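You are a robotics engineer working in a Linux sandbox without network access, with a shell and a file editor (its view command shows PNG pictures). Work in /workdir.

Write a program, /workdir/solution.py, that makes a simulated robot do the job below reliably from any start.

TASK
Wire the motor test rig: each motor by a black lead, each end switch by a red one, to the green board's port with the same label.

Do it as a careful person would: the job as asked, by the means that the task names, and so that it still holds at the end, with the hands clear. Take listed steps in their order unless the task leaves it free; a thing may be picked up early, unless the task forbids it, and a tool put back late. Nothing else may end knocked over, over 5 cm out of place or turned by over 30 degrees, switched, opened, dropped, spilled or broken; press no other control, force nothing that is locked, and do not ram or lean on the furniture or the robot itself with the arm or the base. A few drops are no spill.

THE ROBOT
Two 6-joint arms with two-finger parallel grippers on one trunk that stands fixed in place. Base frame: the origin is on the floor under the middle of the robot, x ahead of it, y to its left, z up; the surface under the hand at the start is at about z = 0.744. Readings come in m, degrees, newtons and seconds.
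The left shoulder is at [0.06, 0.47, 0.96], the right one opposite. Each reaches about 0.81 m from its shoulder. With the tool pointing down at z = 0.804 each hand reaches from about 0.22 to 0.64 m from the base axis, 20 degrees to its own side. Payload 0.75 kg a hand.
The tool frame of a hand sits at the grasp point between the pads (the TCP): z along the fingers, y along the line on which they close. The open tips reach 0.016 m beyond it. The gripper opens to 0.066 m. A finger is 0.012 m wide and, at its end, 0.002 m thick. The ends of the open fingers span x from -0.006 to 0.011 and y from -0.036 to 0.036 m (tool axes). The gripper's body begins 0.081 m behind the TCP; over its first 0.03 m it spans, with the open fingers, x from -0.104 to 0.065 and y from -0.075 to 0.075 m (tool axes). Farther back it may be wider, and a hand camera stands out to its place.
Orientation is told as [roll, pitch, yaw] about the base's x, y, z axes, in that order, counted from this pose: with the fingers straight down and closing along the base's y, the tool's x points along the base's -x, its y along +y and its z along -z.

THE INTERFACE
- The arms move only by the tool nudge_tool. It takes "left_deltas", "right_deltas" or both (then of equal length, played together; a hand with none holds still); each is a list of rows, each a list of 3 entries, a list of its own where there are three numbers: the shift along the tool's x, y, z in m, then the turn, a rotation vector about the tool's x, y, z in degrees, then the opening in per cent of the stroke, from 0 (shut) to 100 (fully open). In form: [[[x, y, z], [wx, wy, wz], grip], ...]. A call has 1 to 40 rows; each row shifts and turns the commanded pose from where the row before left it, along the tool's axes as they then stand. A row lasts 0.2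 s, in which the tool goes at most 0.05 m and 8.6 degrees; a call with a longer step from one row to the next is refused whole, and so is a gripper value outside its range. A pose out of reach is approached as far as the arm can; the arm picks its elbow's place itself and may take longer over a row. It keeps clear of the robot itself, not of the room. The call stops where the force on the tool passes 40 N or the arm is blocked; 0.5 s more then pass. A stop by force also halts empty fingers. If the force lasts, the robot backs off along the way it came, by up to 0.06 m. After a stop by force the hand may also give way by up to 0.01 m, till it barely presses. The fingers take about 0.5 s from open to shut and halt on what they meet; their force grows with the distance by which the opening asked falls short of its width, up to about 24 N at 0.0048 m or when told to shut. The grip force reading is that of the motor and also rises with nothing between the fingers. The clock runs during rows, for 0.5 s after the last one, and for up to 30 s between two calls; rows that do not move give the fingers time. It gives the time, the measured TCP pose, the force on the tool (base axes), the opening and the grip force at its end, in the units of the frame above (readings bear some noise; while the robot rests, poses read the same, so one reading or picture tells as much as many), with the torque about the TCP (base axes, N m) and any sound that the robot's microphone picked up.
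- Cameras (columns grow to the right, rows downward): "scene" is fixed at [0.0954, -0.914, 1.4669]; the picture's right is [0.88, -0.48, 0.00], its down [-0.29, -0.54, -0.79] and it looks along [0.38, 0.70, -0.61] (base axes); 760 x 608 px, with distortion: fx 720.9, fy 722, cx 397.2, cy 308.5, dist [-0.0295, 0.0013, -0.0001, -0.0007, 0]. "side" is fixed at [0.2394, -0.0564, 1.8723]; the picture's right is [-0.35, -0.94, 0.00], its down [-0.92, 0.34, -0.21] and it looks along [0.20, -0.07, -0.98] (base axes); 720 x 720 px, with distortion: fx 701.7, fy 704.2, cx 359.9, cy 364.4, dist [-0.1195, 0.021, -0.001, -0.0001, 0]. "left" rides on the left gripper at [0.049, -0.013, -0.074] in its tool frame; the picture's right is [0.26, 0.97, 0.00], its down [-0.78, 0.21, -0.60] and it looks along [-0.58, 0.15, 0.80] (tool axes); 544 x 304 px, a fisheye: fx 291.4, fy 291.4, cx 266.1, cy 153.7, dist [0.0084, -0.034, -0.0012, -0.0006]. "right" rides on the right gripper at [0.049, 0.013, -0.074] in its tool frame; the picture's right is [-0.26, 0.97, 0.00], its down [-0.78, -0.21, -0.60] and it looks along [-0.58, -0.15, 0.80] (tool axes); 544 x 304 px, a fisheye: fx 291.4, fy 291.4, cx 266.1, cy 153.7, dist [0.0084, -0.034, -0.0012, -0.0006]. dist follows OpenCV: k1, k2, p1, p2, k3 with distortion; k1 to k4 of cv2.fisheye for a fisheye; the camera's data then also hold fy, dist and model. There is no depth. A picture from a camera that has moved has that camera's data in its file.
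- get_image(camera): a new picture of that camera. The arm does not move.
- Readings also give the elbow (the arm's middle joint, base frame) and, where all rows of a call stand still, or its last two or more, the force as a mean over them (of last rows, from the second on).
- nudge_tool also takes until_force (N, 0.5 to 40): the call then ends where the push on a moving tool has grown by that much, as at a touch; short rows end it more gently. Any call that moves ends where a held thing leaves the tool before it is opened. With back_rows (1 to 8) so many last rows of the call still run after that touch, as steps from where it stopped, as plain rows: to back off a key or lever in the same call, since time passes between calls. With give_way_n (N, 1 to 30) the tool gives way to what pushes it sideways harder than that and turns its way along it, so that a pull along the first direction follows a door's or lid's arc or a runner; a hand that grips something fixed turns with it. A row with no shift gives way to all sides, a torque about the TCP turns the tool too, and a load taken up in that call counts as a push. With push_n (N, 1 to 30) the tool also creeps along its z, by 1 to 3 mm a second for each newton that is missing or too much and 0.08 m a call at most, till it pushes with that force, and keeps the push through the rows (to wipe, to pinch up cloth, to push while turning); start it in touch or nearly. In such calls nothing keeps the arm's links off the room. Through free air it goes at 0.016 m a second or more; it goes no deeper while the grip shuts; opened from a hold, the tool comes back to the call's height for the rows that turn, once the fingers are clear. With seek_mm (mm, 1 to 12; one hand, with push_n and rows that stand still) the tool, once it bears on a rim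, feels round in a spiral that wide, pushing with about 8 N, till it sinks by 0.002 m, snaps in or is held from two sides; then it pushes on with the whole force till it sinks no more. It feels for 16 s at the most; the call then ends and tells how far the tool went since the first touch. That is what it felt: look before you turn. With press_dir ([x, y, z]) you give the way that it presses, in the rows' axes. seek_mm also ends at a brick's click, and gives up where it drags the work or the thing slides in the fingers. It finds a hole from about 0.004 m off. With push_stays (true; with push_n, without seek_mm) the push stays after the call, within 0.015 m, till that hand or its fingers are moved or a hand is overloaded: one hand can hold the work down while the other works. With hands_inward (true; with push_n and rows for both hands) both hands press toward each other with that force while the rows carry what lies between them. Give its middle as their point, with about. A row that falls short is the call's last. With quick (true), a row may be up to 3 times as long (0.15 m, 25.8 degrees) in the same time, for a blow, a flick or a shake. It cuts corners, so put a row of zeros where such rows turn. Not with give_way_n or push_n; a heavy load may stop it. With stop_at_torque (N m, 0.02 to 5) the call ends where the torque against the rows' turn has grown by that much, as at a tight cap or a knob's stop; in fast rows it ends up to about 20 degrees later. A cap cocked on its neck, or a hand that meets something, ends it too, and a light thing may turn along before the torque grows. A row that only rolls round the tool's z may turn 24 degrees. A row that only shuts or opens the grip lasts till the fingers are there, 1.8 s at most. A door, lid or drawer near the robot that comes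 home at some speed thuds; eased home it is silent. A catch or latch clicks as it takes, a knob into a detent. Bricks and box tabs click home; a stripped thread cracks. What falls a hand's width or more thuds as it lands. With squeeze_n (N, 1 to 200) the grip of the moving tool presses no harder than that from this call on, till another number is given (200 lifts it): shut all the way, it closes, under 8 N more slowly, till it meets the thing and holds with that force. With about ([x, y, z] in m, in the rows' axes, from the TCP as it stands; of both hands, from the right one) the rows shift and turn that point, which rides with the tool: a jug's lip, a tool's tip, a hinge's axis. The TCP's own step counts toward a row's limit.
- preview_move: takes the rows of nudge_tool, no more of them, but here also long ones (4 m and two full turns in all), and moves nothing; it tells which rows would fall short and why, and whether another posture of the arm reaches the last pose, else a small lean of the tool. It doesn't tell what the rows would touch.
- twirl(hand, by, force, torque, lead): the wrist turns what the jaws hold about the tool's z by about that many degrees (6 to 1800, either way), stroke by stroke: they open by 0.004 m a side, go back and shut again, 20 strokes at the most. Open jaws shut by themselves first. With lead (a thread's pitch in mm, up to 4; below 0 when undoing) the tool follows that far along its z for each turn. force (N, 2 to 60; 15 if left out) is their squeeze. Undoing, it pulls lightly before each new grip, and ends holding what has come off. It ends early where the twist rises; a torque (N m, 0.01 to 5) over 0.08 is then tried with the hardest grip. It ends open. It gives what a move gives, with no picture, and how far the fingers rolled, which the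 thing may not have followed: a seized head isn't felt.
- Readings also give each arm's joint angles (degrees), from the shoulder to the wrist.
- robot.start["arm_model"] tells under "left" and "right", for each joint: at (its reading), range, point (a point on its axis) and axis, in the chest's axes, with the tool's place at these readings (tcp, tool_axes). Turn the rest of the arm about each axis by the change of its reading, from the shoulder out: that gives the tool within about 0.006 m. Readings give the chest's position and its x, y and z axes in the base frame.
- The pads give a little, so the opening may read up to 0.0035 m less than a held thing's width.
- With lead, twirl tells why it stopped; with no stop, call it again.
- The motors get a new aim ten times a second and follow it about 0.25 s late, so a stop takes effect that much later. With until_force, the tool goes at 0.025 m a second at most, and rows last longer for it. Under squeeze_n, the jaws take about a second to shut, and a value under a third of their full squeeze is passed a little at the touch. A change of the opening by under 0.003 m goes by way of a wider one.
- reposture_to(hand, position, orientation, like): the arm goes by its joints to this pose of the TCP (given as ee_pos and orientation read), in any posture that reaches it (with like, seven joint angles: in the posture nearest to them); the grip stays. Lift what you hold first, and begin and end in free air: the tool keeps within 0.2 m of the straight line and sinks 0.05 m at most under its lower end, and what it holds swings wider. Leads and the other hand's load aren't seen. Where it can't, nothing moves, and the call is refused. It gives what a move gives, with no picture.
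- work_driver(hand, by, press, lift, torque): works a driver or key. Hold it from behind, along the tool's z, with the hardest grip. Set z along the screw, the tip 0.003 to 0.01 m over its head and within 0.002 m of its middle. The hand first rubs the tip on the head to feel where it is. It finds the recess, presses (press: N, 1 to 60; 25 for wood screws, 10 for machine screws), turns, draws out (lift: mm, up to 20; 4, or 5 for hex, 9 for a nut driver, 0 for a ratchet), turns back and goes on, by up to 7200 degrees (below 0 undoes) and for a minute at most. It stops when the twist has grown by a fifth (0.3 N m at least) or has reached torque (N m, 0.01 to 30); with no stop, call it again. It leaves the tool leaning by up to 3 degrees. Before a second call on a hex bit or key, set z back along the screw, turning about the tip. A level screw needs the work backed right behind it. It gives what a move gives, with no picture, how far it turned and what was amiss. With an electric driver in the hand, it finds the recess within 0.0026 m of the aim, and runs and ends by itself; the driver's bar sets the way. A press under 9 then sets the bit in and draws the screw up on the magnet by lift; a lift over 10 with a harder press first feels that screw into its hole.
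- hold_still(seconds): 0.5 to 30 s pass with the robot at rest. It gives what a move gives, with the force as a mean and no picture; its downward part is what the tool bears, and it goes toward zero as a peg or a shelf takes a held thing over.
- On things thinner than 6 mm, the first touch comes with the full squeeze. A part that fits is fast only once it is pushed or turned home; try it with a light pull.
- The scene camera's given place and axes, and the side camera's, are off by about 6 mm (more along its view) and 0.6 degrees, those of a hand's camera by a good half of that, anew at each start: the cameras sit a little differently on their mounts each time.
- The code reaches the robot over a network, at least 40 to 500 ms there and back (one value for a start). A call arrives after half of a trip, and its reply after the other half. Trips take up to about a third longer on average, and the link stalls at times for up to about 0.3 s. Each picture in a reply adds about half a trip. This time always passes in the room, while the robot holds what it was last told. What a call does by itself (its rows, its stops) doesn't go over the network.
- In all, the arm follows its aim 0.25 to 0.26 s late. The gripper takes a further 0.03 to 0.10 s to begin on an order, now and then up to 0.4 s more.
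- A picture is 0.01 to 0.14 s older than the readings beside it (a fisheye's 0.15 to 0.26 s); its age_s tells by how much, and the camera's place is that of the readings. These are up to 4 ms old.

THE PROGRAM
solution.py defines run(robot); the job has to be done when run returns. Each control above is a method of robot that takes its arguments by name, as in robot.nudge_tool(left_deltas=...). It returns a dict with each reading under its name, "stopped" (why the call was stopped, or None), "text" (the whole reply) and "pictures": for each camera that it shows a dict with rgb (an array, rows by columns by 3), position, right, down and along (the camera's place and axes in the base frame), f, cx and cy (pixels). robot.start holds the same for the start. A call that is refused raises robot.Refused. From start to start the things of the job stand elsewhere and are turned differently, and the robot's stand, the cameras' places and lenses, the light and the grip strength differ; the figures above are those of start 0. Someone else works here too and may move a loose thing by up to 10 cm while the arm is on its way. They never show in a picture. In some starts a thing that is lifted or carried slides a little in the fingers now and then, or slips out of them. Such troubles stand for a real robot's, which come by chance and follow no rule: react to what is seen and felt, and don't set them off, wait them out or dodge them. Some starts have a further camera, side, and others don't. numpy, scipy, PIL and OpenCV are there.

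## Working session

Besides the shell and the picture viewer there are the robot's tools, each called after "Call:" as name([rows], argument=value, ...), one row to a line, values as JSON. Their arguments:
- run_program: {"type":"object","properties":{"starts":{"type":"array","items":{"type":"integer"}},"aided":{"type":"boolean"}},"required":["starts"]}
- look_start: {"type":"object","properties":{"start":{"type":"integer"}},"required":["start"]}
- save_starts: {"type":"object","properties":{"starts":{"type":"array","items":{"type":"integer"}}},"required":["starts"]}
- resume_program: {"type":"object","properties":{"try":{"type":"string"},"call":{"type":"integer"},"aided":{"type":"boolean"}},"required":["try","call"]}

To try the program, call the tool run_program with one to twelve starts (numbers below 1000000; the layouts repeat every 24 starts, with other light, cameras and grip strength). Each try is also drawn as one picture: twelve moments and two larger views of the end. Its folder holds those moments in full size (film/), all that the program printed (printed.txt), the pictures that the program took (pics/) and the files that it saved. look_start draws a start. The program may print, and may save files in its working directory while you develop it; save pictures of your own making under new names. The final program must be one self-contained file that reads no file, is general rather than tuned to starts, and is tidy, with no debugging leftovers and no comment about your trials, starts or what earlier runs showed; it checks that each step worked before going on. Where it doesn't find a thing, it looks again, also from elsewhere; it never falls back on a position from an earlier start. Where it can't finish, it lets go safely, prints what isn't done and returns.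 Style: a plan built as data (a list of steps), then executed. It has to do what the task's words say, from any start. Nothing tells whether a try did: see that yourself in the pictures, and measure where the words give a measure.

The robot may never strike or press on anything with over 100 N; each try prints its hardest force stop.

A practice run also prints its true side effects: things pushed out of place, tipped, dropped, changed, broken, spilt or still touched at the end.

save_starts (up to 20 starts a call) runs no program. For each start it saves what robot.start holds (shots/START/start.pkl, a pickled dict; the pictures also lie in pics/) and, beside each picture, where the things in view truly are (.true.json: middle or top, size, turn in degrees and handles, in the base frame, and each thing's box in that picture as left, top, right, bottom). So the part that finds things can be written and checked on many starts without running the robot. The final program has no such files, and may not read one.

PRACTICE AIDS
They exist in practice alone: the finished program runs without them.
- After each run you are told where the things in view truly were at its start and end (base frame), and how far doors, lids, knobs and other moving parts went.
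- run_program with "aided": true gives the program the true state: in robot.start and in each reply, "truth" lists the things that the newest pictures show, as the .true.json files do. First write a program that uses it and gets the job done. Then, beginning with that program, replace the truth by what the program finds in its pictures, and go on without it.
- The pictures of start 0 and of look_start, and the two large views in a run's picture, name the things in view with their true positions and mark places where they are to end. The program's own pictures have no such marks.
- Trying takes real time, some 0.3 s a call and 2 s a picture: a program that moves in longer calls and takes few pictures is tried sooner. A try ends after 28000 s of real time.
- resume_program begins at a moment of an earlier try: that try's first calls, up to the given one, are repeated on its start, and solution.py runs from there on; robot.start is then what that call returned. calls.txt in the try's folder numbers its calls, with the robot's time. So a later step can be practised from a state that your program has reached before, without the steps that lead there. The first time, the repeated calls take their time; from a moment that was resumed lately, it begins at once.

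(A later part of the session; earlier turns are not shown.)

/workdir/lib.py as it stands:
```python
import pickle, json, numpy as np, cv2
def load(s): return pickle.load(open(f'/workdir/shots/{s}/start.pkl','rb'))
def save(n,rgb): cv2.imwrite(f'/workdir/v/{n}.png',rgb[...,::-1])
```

View /workdir/v/a.png

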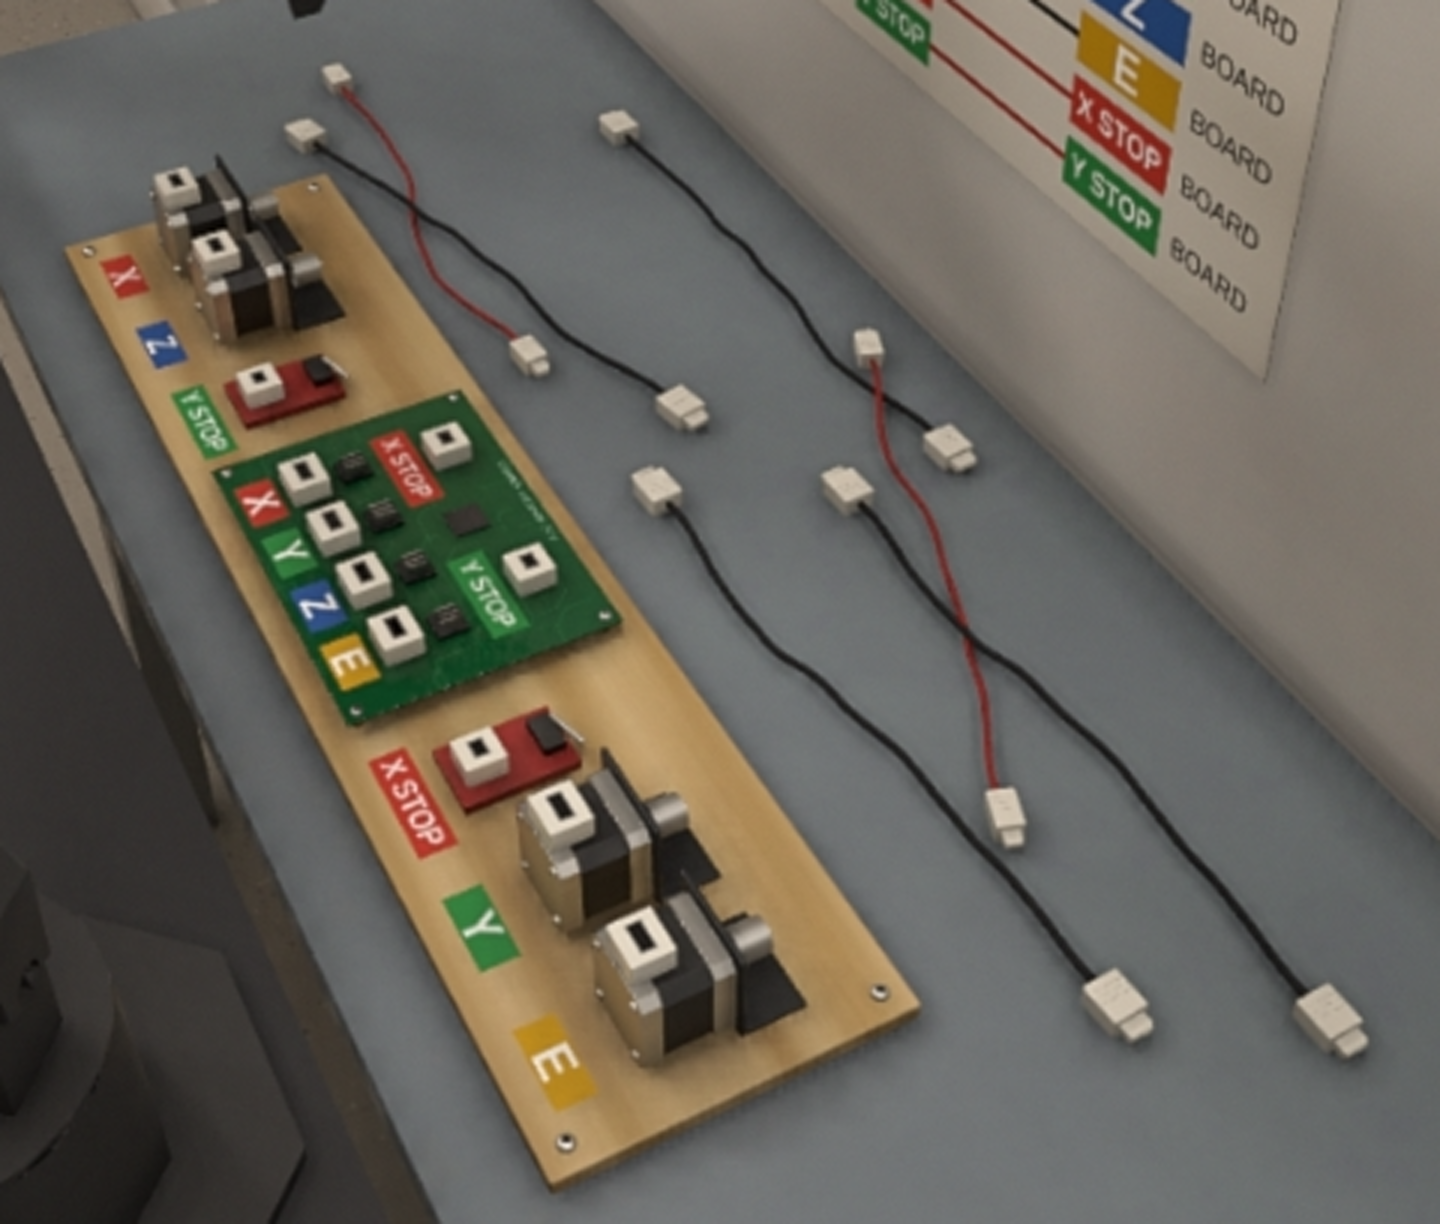

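View /workdir/v/b.png

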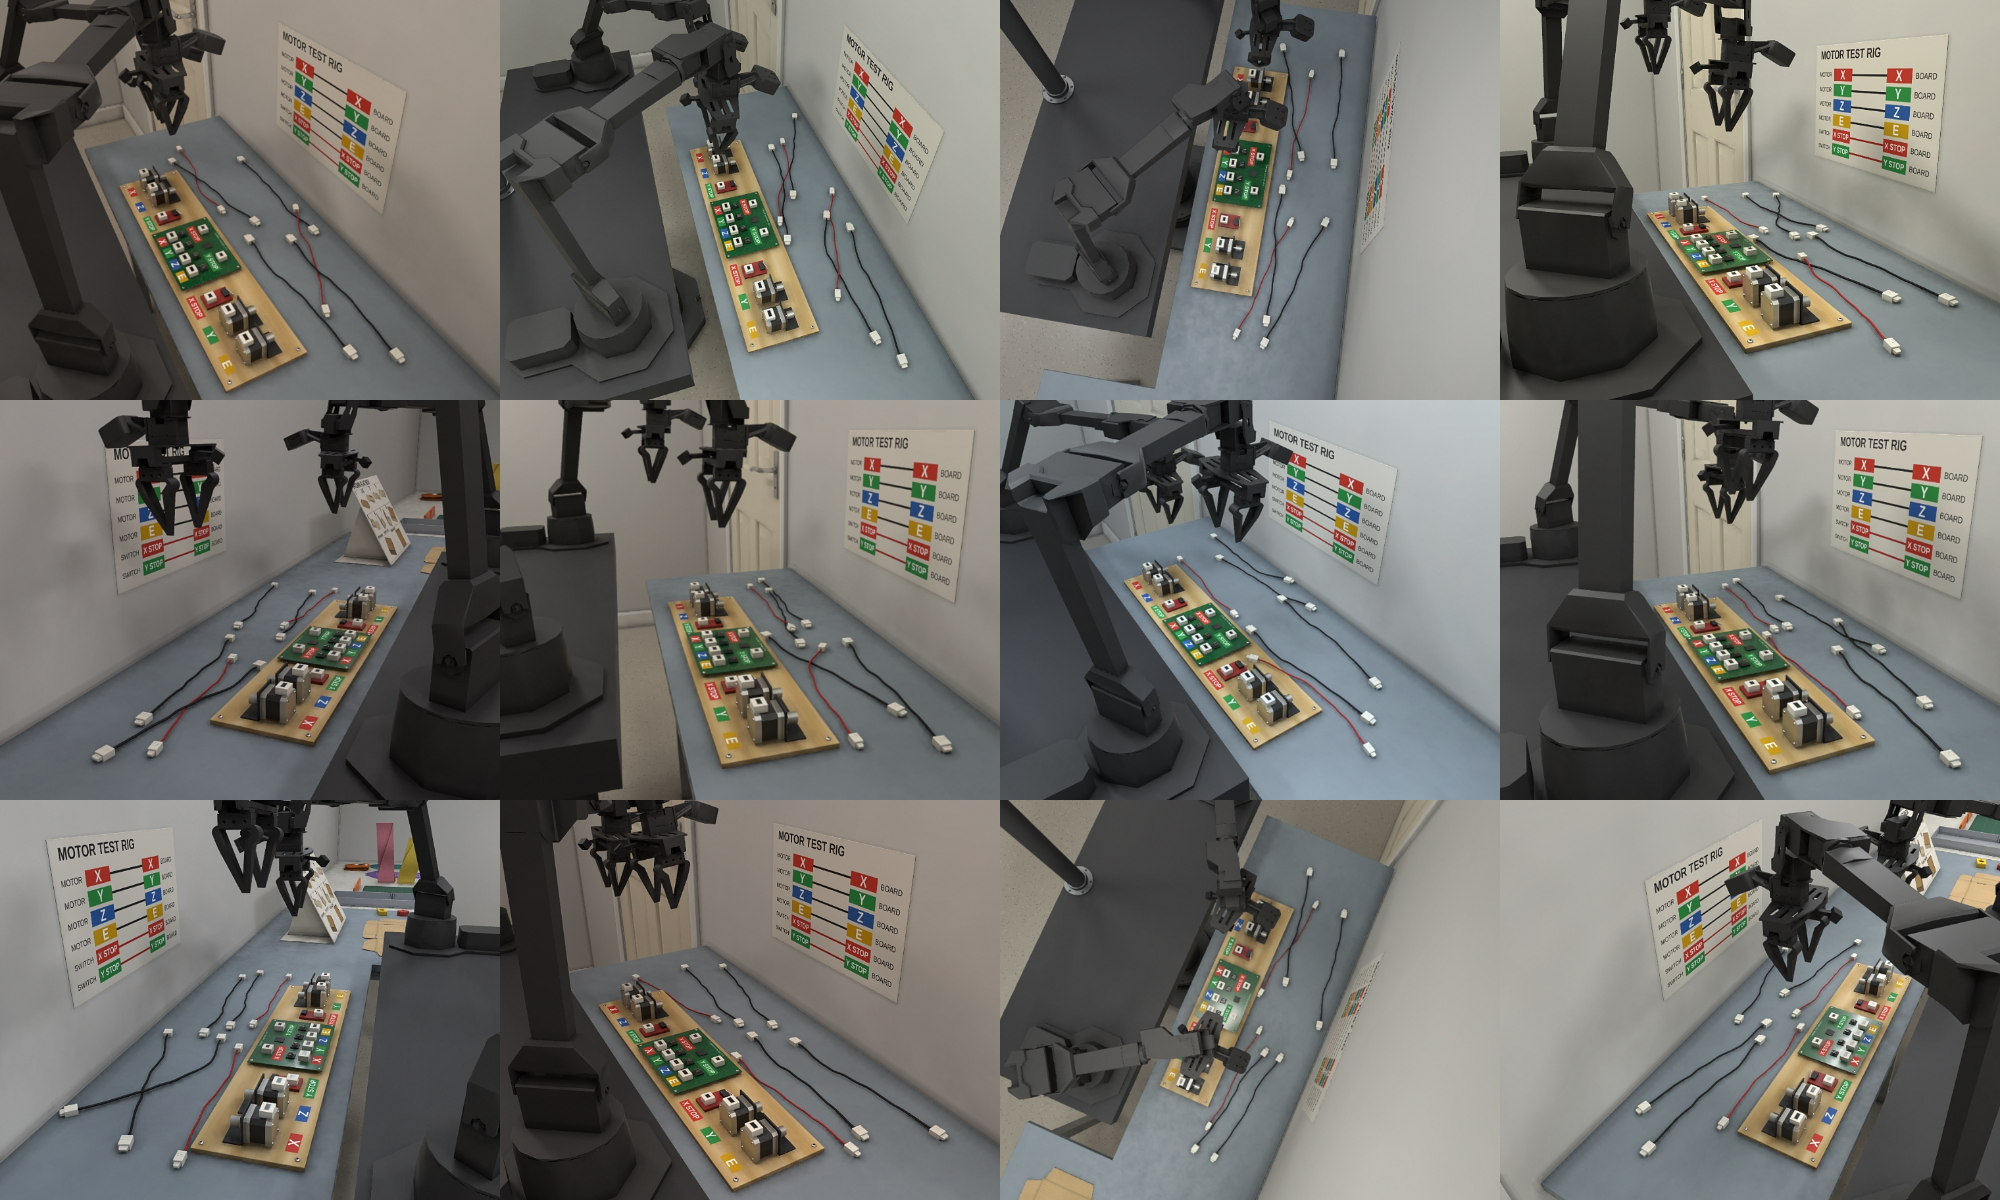

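```bash
cd /workdir; python3 -c "
from lib import *
ims=[cv2.resize(load(s)['pictures']['scene']['rgb'],(500,400)) for s in range(12,24)]
save('b',np.vstack([np.hstack(ims[i*4:i*4+4]) for i in range(3)]))
ims=[cv2.resize(load(s)['pictures']['side']['rgb'],(480,480)) for s in range(12)]
save('a',np.vstack([np.hstack(ims[i*4:i*4+4]) for i in range(3)]))
names=set()
for s in range(24):
    allp={}
    for c in ['scene','side','left','right']:
        for t in json.load(open(f'shots/{s}/pics/000_{c}.true.json'))['things']:
            names.add(t['name'])
            if 'plug' in t['name']: allp[tuple(t['centre'])]=(t['name'][0],t['yaw'],t['tilt'])
    print(s,len(allp),' '.join(f'{v[0]}({k[0]:.2f},{k[1]:.2f},{k[2]:.3f};{v[1]:.0f},{v[2]})' for k,v in allp.items()))
print(names)
"
```

```text
0 10 m(0.41,0.20,0.746;13,90) m(0.49,-0.14,0.745;10,90) m(0.45,-0.19,0.745;3,90) m(0.47,-0.55,0.745;3,90) m(0.58,0.12,0.745;2,90) m(0.60,-0.24,0.745;2,90) m(0.54,-0.24,0.746;2,90) m(0.54,-0.59,0.745;1,90) s(0.45,0.26,0.745;-1,90) s(0.44,-0.07,0.745;3,90)
1 10 m(0.54,0.04,0.745;-3,90) m(0.47,-0.31,0.745;-18,90) m(0.60,-0.26,0.745;-23,90) m(0.56,-0.61,0.745;6,90) m(0.66,0.17,0.745;-22,90) m(0.53,-0.17,0.745;-19,90) m(0.64,-0.32,0.745;-7,90) m(0.59,-0.67,0.745;-7,90) s(0.58,0.06,0.745;-10,90) s(0.47,-0.25,0.745;-18,90)
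2 10 m(0.38,0.29,0.745;17,90) m(0.48,-0.05,0.746;17,88) m(0.44,-0.16,0.745;2,90) m(0.45,-0.52,0.745;2,90) m(0.55,0.29,0.745;3,90) m(0.57,-0.06,0.745;3,90) m(0.57,-0.23,0.745;-19,90) m(0.46,-0.57,0.745;-19,90) s(0.47,0.21,0.745;-3,90) s(0.45,-0.11,0.745;-3,90)
3 10 m(0.61,0.28,0.745;-20,90) m(0.50,-0.05,0.745;-3,90) m(0.41,-0.02,0.745;13,90) m(0.51,-0.37,0.745;15,90) m(0.54,0.32,0.745;-8,90) m(0.58,-0.03,0.745;16,90) m(0.54,-0.06,0.745;7,90) m(0.58,-0.41,0.745;7,90) s(0.42,0.34,0.745;7,90) s(0.46,0.01,0.745;7,90)
4 10 m(0.49,0.48,0.745;-12,90) m(0.42,0.13,0.745;-12,90) m(0.44,-0.01,0.745;7,90) m(0.48,-0.37,0.745;7,90) m(0.50,0.38,0.745;1,90) m(0.53,0.03,0.745;9,90) m(0.55,-0.04,0.745;9,90) m(0.60,-0.40,0.745;9,90) s(0.44,0.45,0.745;8,90) s(0.48,0.12,0.745;8,90)
5 10 m(0.56,0.13,0.745;-6,90) m(0.52,-0.23,0.745;-6,90) m(0.47,-0.16,0.745;16,90) m(0.57,-0.50,0.745;18,90) m(0.56,0.23,0.745;0,90) m(0.57,-0.13,0.745;0,90) m(0.61,-0.24,0.745;-4,90) m(0.58,-0.60,0.745;-4,90) s(0.52,0.18,0.745;1,90) s(0.53,-0.15,0.748;-4,92)
6 10 m(0.53,0.12,0.745;12,90) m(0.60,-0.23,0.745;12,90) m(0.42,-0.22,0.745;4,90) m(0.47,-0.57,0.745;8,90) m(0.58,0.25,0.745;-1,90) m(0.63,-0.10,0.745;24,90) m(0.56,-0.16,0.745;4,90) m(0.54,-0.52,0.745;-6,90) s(0.43,0.18,0.745;-1,90) s(0.42,-0.15,0.745;-1,90)
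7 10 m(0.50,0.37,0.745;-3,90) m(0.48,0.01,0.745;-3,90) m(0.52,-0.13,0.745;-7,90) m(0.47,-0.48,0.745;-7,90) m(0.55,0.19,0.745;7,90) m(0.59,-0.16,0.745;6,90) m(0.59,-0.00,0.746;-13,88) m(0.54,-0.36,0.745;-8,90) s(0.46,0.34,0.745;-1,90) s(0.45,0.01,0.745;-1,90)
8 10 m(0.50,0.36,0.745;15,90) m(0.59,0.02,0.745;15,90) m(0.48,-0.04,0.745;5,90) m(0.51,-0.40,0.745;5,90) m(0.62,0.32,0.745;-52,90) m(0.48,0.02,0.745;6,90) m(0.52,0.01,0.745;4,90) m(0.55,-0.35,0.745;4,90) s(0.41,0.37,0.745;3,90) s(0.43,0.05,0.745;3,90)
9 10 m(0.51,0.26,0.745;-4,90) m(0.49,-0.09,0.745;-4,90) m(0.48,-0.15,0.745;-1,90) m(0.48,-0.51,0.745;-1,90) m(0.60,0.21,0.745;-10,90) m(0.55,-0.14,0.745;-10,90) m(0.55,-0.22,0.745;6,90) m(0.58,-0.58,0.745;6,90) s(0.38,0.27,0.745;13,90) s(0.45,-0.05,0.745;13,90)
10 10 m(0.40,0.33,0.745;11,90) m(0.47,-0.02,0.746;11,90) m(0.50,-0.24,0.745;-13,90) m(0.42,-0.59,0.745;-14,90) m(0.55,0.25,0.745;10,90) m(0.62,-0.10,0.745;10,90) m(0.55,-0.24,0.745;-10,90) m(0.48,-0.59,0.745;-10,90) s(0.46,0.24,0.745;-8,90) s(0.41,-0.08,0.745;-8,90)
11 10 m(0.53,0.46,0.745;-6,90) m(0.49,0.10,0.745;-6,90) m(0.52,-0.08,0.745;-13,90) m(0.44,-0.43,0.745;-13,90) m(0.59,0.39,0.745;-15,90) m(0.51,0.05,0.745;-15,90) m(0.57,0.07,0.745;8,90) m(0.62,-0.28,0.745;8,90) s(0.44,0.35,0.745;-2,90) s(0.43,0.02,0.745;-2,90)
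12 10 m(0.50,0.20,0.745;8,90) m(0.55,-0.15,0.745;8,90) m(0.56,-0.24,0.745;-18,90) m(0.50,-0.59,0.745;3,90) m(0.58,0.14,0.745;14,90) m(0.67,-0.20,0.745;14,90) m(0.57,-0.29,0.745;-3,90) m(0.55,-0.65,0.745;-3,90) s(0.48,0.06,0.745;-1,90) s(0.47,-0.27,0.745;-2,90)
13 10 m(0.44,0.29,0.745;-3,90) m(0.42,-0.07,0.745;-3,90) m(0.57,-0.26,0.745;-68,90) m(0.39,-0.54,0.745;-12,90) m(0.51,0.27,0.745;13,90) m(0.59,-0.08,0.745;13,90) m(0.49,-0.31,0.749;-19,95) m(0.45,-0.66,0.745;5,90) s(0.49,0.19,0.745;-5,90) s(0.46,-0.14,0.745;-5,90)
14 10 m(0.52,0.30,0.745;2,90) m(0.51,-0.05,0.745;-1,90) m(0.52,-0.17,0.745;-7,90) m(0.48,-0.52,0.745;-7,90) m(0.42,0.33,0.745;16,90) m(0.56,0.00,0.746;27,88) m(0.61,-0.16,0.745;-12,90) m(0.54,-0.51,0.745;-12,90) s(0.47,0.34,0.745;-4,90) s(0.45,0.02,0.745;-4,90)
15 10 m(0.51,0.44,0.745;1,90) m(0.51,0.08,0.745;1,90) m(0.50,0.04,0.745;4,90) m(0.52,-0.32,0.745;4,90) m(0.55,0.48,0.745;3,90) m(0.56,0.12,0.745;3,90) m(0.55,-0.09,0.745;-4,90) m(0.52,-0.44,0.745;-4,90) s(0.43,0.39,0.745;5,90) s(0.46,0.06,0.745;5,90)
16 10 m(0.61,0.12,0.745;-2,90) m(0.60,-0.23,0.745;-2,90) m(0.46,-0.33,0.745;-5,90) m(0.39,-0.68,0.745;-14,90) m(0.57,0.14,0.745;-13,90) m(0.49,-0.21,0.745;-13,90) m(0.48,-0.29,0.745;11,90) m(0.54,-0.64,0.745;10,90) s(0.45,0.17,0.745;13,90) s(0.52,-0.15,0.746;14,88)
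17 10 m(0.61,0.05,0.745;1,90) m(0.61,-0.30,0.745;1,90) m(0.51,-0.20,0.745;13,90) m(0.58,-0.55,0.745;10,90) m(0.56,0.19,0.745;-20,90) m(0.43,-0.15,0.745;-20,90) m(0.40,-0.39,0.754;54,90) m(0.56,-0.69,0.745;5,90) s(0.48,0.10,0.745;-7,90) s(0.44,-0.22,0.745;-7,90)
18 10 m(0.48,0.10,0.745;-1,90) m(0.47,-0.26,0.745;-1,90) m(0.53,-0.17,0.745;-15,90) m(0.46,-0.52,0.745;-9,90) m(0.57,0.29,0.745;5,90) m(0.60,-0.07,0.745;5,90) m(0.64,-0.13,0.745;-17,90) m(0.53,-0.47,0.745;-17,90) s(0.53,0.15,0.745;6,90) s(0.50,-0.18,0.745;-3,90)
19 10 m(0.39,0.28,0.745;7,90) m(0.44,-0.07,0.745;7,90) m(0.52,-0.21,0.746;-22,88) m(0.38,-0.54,0.745;-22,90) m(0.60,0.28,0.745;-12,90) m(0.52,-0.06,0.745;-12,90) m(0.52,-0.14,0.745;15,90) m(0.61,-0.48,0.745;15,90) s(0.46,0.29,0.745;2,90) s(0.47,-0.04,0.745;2,90)
20 10 m(0.42,0.51,0.745;-1,90) m(0.41,0.15,0.748;-1,91) m(0.59,0.04,0.745;2,90) m(0.60,-0.32,0.745;2,90) m(0.53,0.46,0.745;13,90) m(0.61,0.11,0.745;13,90) m(0.54,-0.04,0.745;2,90) m(0.56,-0.40,0.745;2,90) s(0.43,0.33,0.745;-1,90) s(0.42,0.00,0.745;-1,90)
21 10 m(0.46,0.19,0.745;8,90) m(0.50,-0.17,0.745;9,90) m(0.61,-0.16,0.745;-13,90) m(0.53,-0.51,0.745;-13,90) m(0.60,0.11,0.745;-16,90) m(0.50,-0.24,0.745;-19,90) m(0.62,-0.25,0.745;-2,90) m(0.61,-0.61,0.745;-2,90) s(0.41,0.18,0.745;2,90) s(0.42,-0.15,0.745;2,90)
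22 10 m(0.68,0.18,0.745;-14,90) m(0.64,-0.17,0.745;0,90) m(0.57,-0.18,0.745;-5,90) m(0.54,-0.54,0.745;-5,90) m(0.67,0.30,0.745;-14,90) m(0.57,-0.05,0.745;-15,90) m(0.51,-0.16,0.745;-10,90) m(0.45,-0.51,0.745;-7,90) s(0.50,0.26,0.745;1,90) s(0.50,-0.07,0.745;1,90)
23 10 m(0.47,0.45,0.745;3,90) m(0.49,0.09,0.745;3,90) m(0.52,-0.07,0.745;-9,90) m(0.46,-0.42,0.745;-9,90) m(0.52,0.43,0.745;9,90) m(0.57,0.08,0.745;9,90) m(0.62,0.04,0.745;-7,90) m(0.57,-0.32,0.745;-7,90) s(0.46,0.36,0.745;-2,90) s(0.44,0.03,0.745;-2,90)
{'motor lead', 'switch lead', 'motor plug', 'switch plug'}
```

View /workdir/v/a.png

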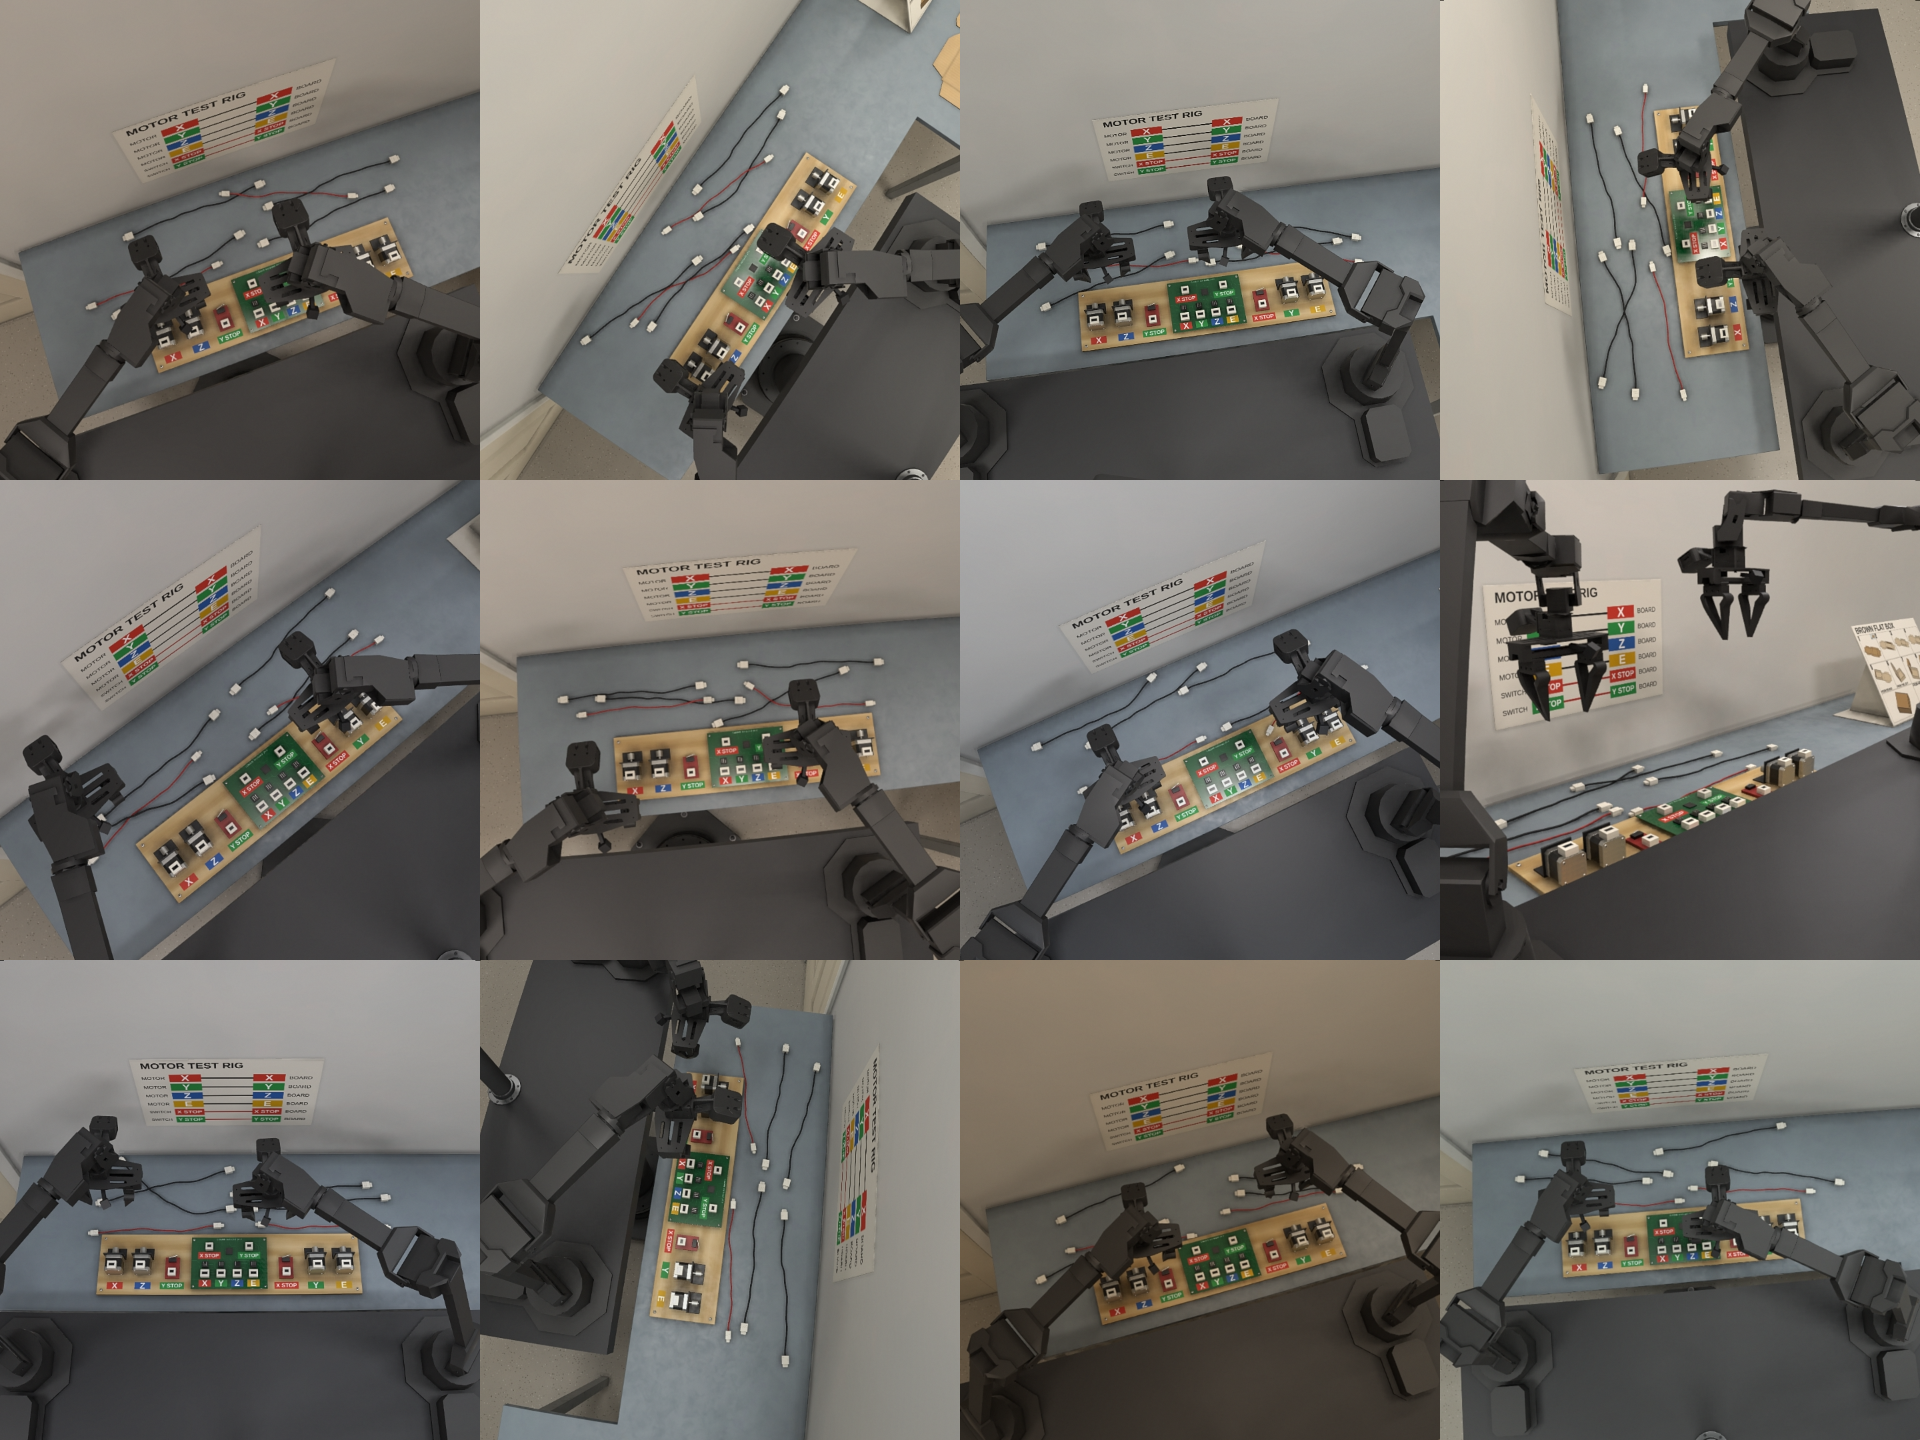

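View /workdir/v/b.png

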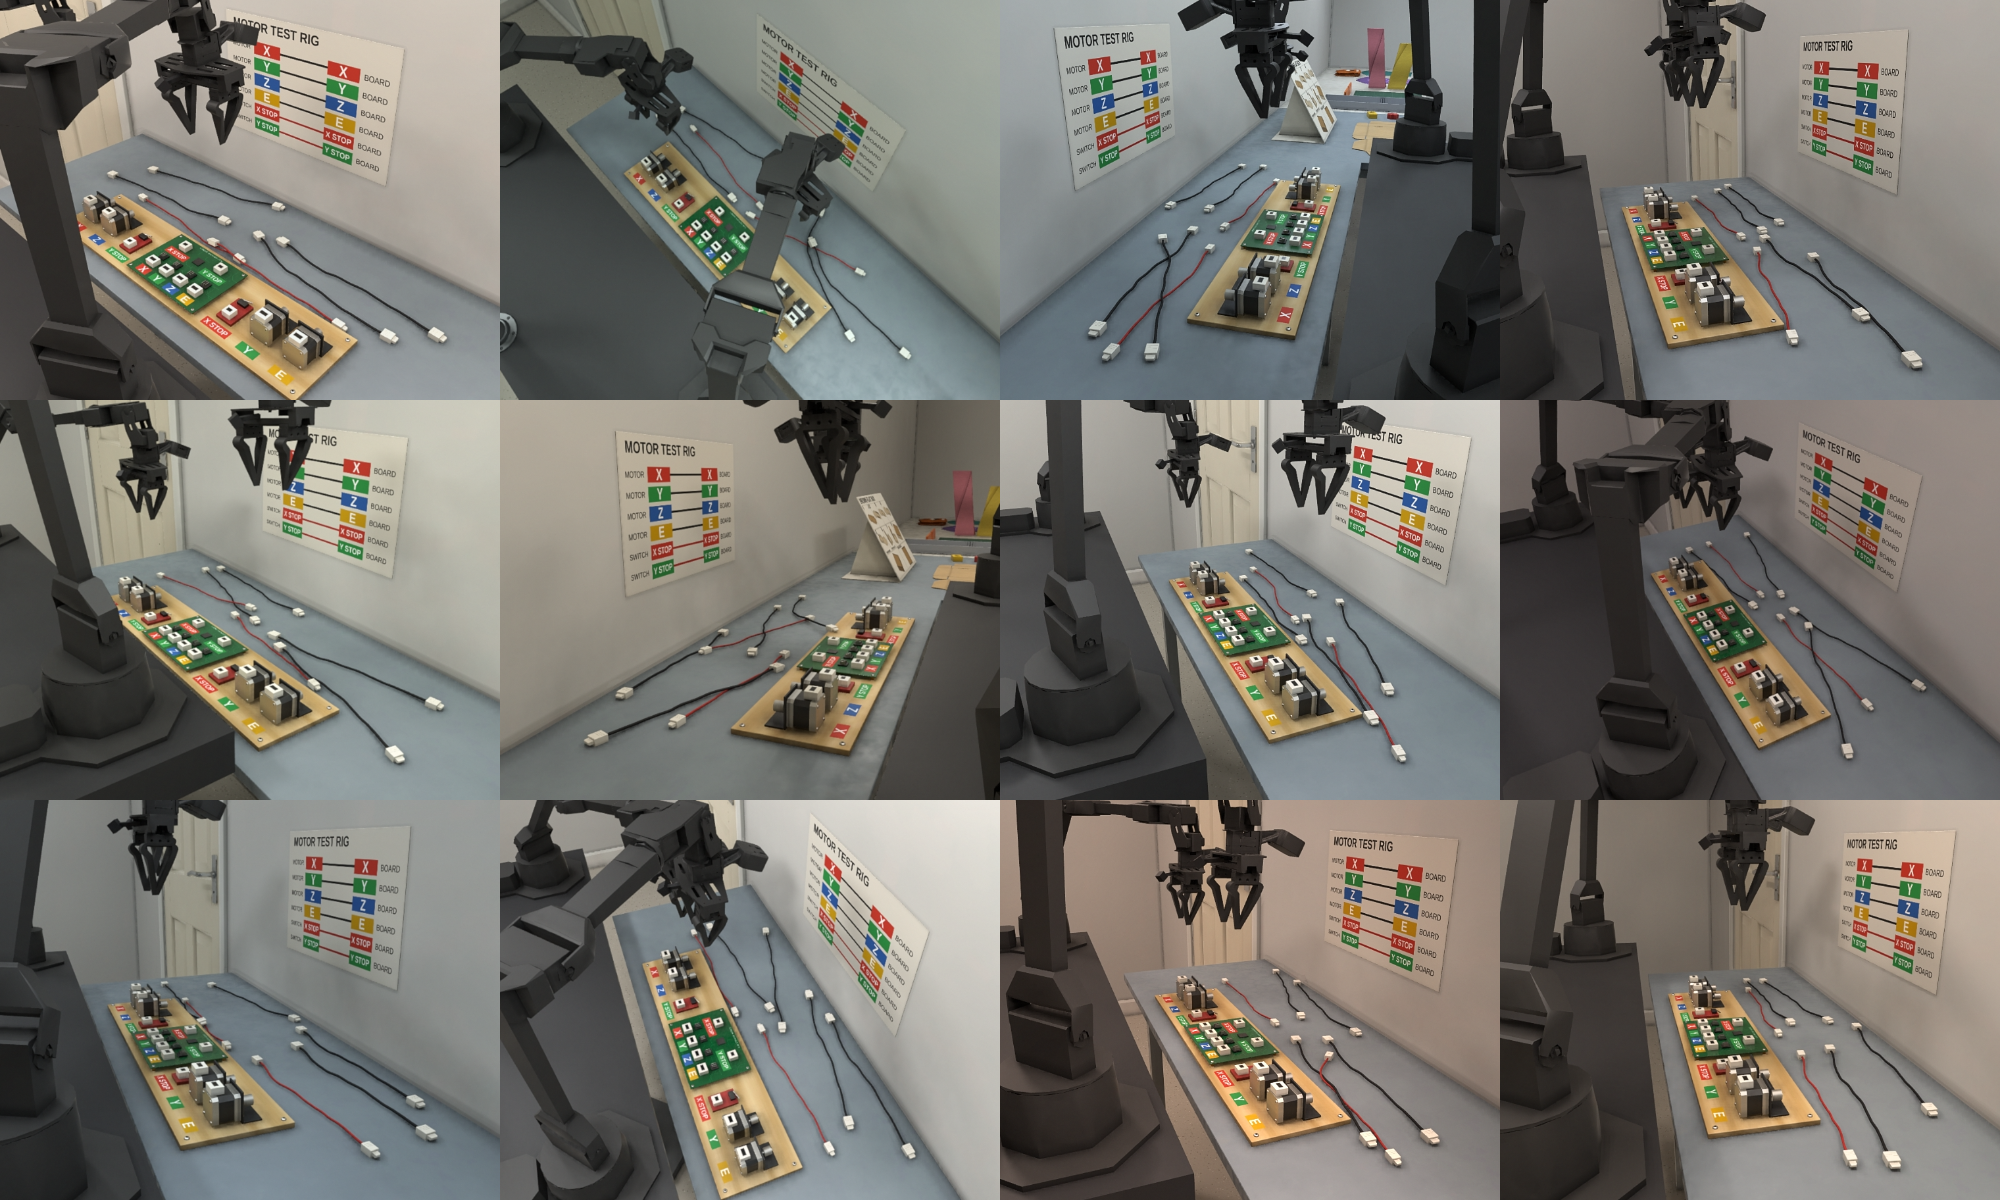

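```bash
cd /workdir; cat > solution.py <<'E'
import numpy as np, pickle, time, os, sys
from scipy.spatial.transform import Rotation as Rot
R0=np.diag([-1.,1,-1])
def ori(rpy): return Rot.from_euler('xyz',rpy,degrees=True).as_matrix()@R0
def rows_to(p0,Ra,p1,Rb,grip,step=0.04,astep=8):
    rv=Rot.from_matrix(Ra.T@Rb).as_rotvec()
    n=int(max(1,np.ceil(np.linalg.norm(p1-p0)/step),np.ceil(np.degrees(np.linalg.norm(rv))/astep)))
    rows=[];R=Ra
    for i in range(n):
        rows.append([(R.T@(p1-p0)/n).tolist(),np.degrees(rv/n).tolist(),grip]); R=R@Rot.from_rotvec(rv/n).as_matrix()
    return rows
def run(robot):
    print(os.getcwd(), sys.version, os.cpu_count(), [a for a in dir(robot) if not a.startswith('_')])
    r=robot.start
    print(r.get('truth'))
    cmd={h:(np.array(r[h+'_ee_pos']),ori(r[h+'_orientation'])) for h in ('left','right')}
    def go(h,p,rpy,grip=100):
        p=np.array(p,float);R=ori(rpy)
        t=time.time()
        r=robot.nudge_tool(**{h+'_deltas':rows_to(*cmd[h],p,R,grip)})
        cmd[h]=(p,R)
        print('GO',h,p,rpy,'->',r[h+'_ee_pos'],r[h+'_orientation'],r[h+'_wrist_force'],r['t'],r['stopped'],list(r['pictures']),round(time.time()-t,2))
        return r
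    r=go('left',[0.35,0.3,1.0],[0,0,0]); print(r['text']); print(r.keys())
    r=go('right',[0.33,-0.14,0.92],[0,0,0])
    r=go('right',[0.33,-0.14,0.86],[0,0,0])
    t=time.time();r=robot.get_image(camera='right'); print(r.keys(),r['text'],time.time()-t)
    r=go('right',[0.31,-0.14,0.82],[0,0,0])
    r=robot.get_image(camera='right')
    r=go('right',[0.31,-0.14,0.82],[0,0,0])
    r=go('right',[0.311,-0.14,0.82],[0,0,0])
    r=go('right',[0.312,-0.14,0.82],[0,0,0])
    r=go('right',[0.314,-0.14,0.82],[0,0,0])
    r=go('right',[0.318,-0.14,0.82],[0,0,0])
    r=go('right',[0.314,-0.14,0.82],[0,0,0])
    r=go('right',[0.31,-0.14,0.82],[0,0,0])
    r=go('right',[0.45,-0.19,0.86],[0,0,0])
    r=go('right',[0.45,-0.19,0.79],[0,0,0])
    r=robot.get_image(camera='right')
    r=go('right',[0.45,-0.19,0.79],[0,0,-90],40)
    r=robot.get_image(camera='right')
    r=robot.get_image(camera='scene')
    r=go('right',[0.45,-0.19,0.88],[0,0,0],0)
    r=robot.get_image(camera='right')
    r=go('right',[0.33,-0.37,0.86],[0,0,0],100)
    r=robot.get_image(camera='right')
    r=robot.get_image(camera='scene')
    r=robot.preview_move(right_deltas=[[[0,0,0],[0,40,0],100],[[0,0,0],[0,-80,0],100]]); print(r)
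E
```

```text
(no output)
```

Call:
run_program(starts=[0], aided=true)

```text
start 0: the program ran to its end; ended at 25 s after 25 calls; force stops 0; side effects: none; picture: runs/003_start0/film.png
truly, at the start (base frame, m): motor lead middle [0.453, 0.029, 0.744]; motor plug middle [0.409, 0.202, 0.746], turned 13.0 degrees; motor plug middle [0.492, -0.145, 0.745], turned 10.0 degrees; motor lead middle [0.462, -0.369, 0.743]; motor plug middle [0.451, -0.191, 0.745], turned 3.0 degrees; motor plug middle [0.473, -0.547, 0.745], turned 3.0 degrees; motor lead middle [0.59, -0.06, 0.743]; motor plug middle [0.584, 0.118, 0.745], turned 2.0 degrees; motor plug middle [0.597, -0.239, 0.745], turned 2.0 degrees; motor lead middle [0.541, -0.415, 0.744]; motor plug middle [0.535, -0.236, 0.746], turned 2.0 degrees; motor plug middle [0.542, -0.593, 0.745], turned 1.0 degrees; switch lead middle [0.441, 0.094, 0.743]; switch plug middle [0.45, 0.256, 0.745], turned -1.0 degrees; switch plug middle [0.441, -0.068, 0.745], turned 3.0 degrees; switch lead middle [0.548, -0.298, 0.743]
truly, at the end (base frame, m): motor lead middle [0.453, 0.029, 0.744]; motor plug middle [0.409, 0.202, 0.746], turned 13.0 degrees; motor plug middle [0.492, -0.145, 0.745], turned 10.0 degrees; motor lead middle [0.462, -0.369, 0.743]; motor plug middle [0.451, -0.191, 0.745], turned 3.0 degrees; motor plug middle [0.473, -0.547, 0.745], turned 3.0 degrees; motor lead middle [0.59, -0.06, 0.743]; motor plug middle [0.584, 0.118, 0.745], turned 2.0 degrees; motor plug middle [0.597, -0.239, 0.745], turned 2.0 degrees; motor lead middle [0.541, -0.415, 0.744]; motor plug middle [0.535, -0.236, 0.746], turned 2.0 degrees; motor plug middle [0.542, -0.593, 0.745],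 turned 1.0 degrees; switch lead middle [0.441, 0.094, 0.743]; switch plug middle [0.45, 0.256, 0.745], turned -1.0 degrees; switch plug middle [0.441, -0.068, 0.745], turned 3.0 degrees; switch lead middle [0.548, -0.298, 0.743]
r lead', 'centre': [0.453, 0.029, 0.744], 'corners': [[0.412, 0.19, 0.746], [0.49, -0.133, 0.745], [0.49, -0.133, 0.745], [0.412, 0.19, 0.746]], 'top_z': 0.746}, {'name': 'motor plug', 'centre': [0.409, 0.202, 0.746], 'size': [0.017, 0.011, 0.027], 'yaw': 13.0, 'tilt': 90, 'foot_top_z': [0.74, 0.751]}, {'name': 'motor plug', 'centre': [0.492, -0.145, 0.745], 'size': [0.017, 0.011, 0.027], 'yaw': 10.0, 'tilt': 90, 'foot_top_z': [0.74, 0.751]}, {'name': 'motor lead', 'centre': [0.462, -0.369, 0.743], 'corners': [[0.452, -0.204, 0.745], [0.472, -0.534, 0.745], [0.472, -0.534, 0.745], [0.452, -0.204, 0.745]], 'top_z': 0.746}, {'name': 'motor plug', 'centre': [0.451, -0.191, 0.745], 'size': [0.017, 0.011, 0.027], 'yaw': 3.0, 'tilt': 90, 'foot_top_z': [0.74, 0.751]}, {'name': 'motor plug', 'centre': [0.473, -0.547, 0.745], 'size': [0.017, 0.011, 0.027], 'yaw': 3.0, 'tilt': 90, 'foot_top_z': [0.74, 0.751]}, {'name': 'motor lead', 'centre': [0.59, -0.06, 0.743], 'corners': [[0.584, 0.105, 0.745], [0.597, -0.226, 0.745], [0.597, -0.226, 0.745], [0.584, 0.105, 0.745]], 'top_z': 0.746}, {'name': 'motor plug', 'centre': [0.584, 0.118, 0.745], 'size': [0.017, 0.011, 0.027], 'yaw': 2.0, 'tilt': 90, 'foot_top_z': [0.74, 0.751]}, {'name': 'motor plug', 'centre': [0.597, -0.239, 0.745], 'size': [0.017, 0.011, 0.027], 'yaw': 2.0, 'tilt': 90, 'foot_top_z': [0.74, 0.751]}, {'name': 'motor lead', 'centre': [0.541, -0.415, 0.744], 'corners': [[0.536, -0.249, 0.745], [0.541, -0.58, 0.745], [0.541, -0.58, 0.745], [0.536, -0.249, 0.745]], 'top_z': 0.746}, {'name': 'motor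 plug', 'centre': [0.535, -0.236, 0.746], 'size': [0.017, 0.011, 0.027], 'yaw': 2.0, 'tilt': 90, 'foot_top_z': [0.74, 0.751]}, {'name': 'motor plug', 'centre': [0.542, -0.593, 0.745], 'size': [0.017, 0.011, 0.027], 'yaw': 1.0, 'tilt': 90, 'foot_top_z': [0.74, 0.751]}, {'name': 'switch lead', 'centre': [0.441, 0.094, 0.743], 'corners': [[0.44, -0.055, 0.745], [0.44, -0.055, 0.745], [0.45, 0.243, 0.745], [0.45, 0.243, 0.745]], 'top_z': 0.746}, {'name': 'switch plug', 'centre': [0.45, 0.256, 0.745], 'size': [0.013, 0.011, 0.027], 'yaw': -1.0, 'tilt': 90, 'foot_top_z': [0.74, 0.751]}, {'name': 'switch plug', 'centre': [0.441, -0.068, 0.745], 'size': [0.013, 0.011, 0.027], 'yaw': 3.0, 'tilt': 90, 'foot_top_z': [0.74, 0.751]}, {'name': 'switch lead', 'centre': [0.548, -0.298, 0.743], 'corners': [[0.491, -0.437, 0.745], [0.491, -0.437, 0.745], [0.6, -0.157, 0.746], [0.6, -0.157, 0.746]], 'top_z': 0.747}], 'pictures': {}}
```

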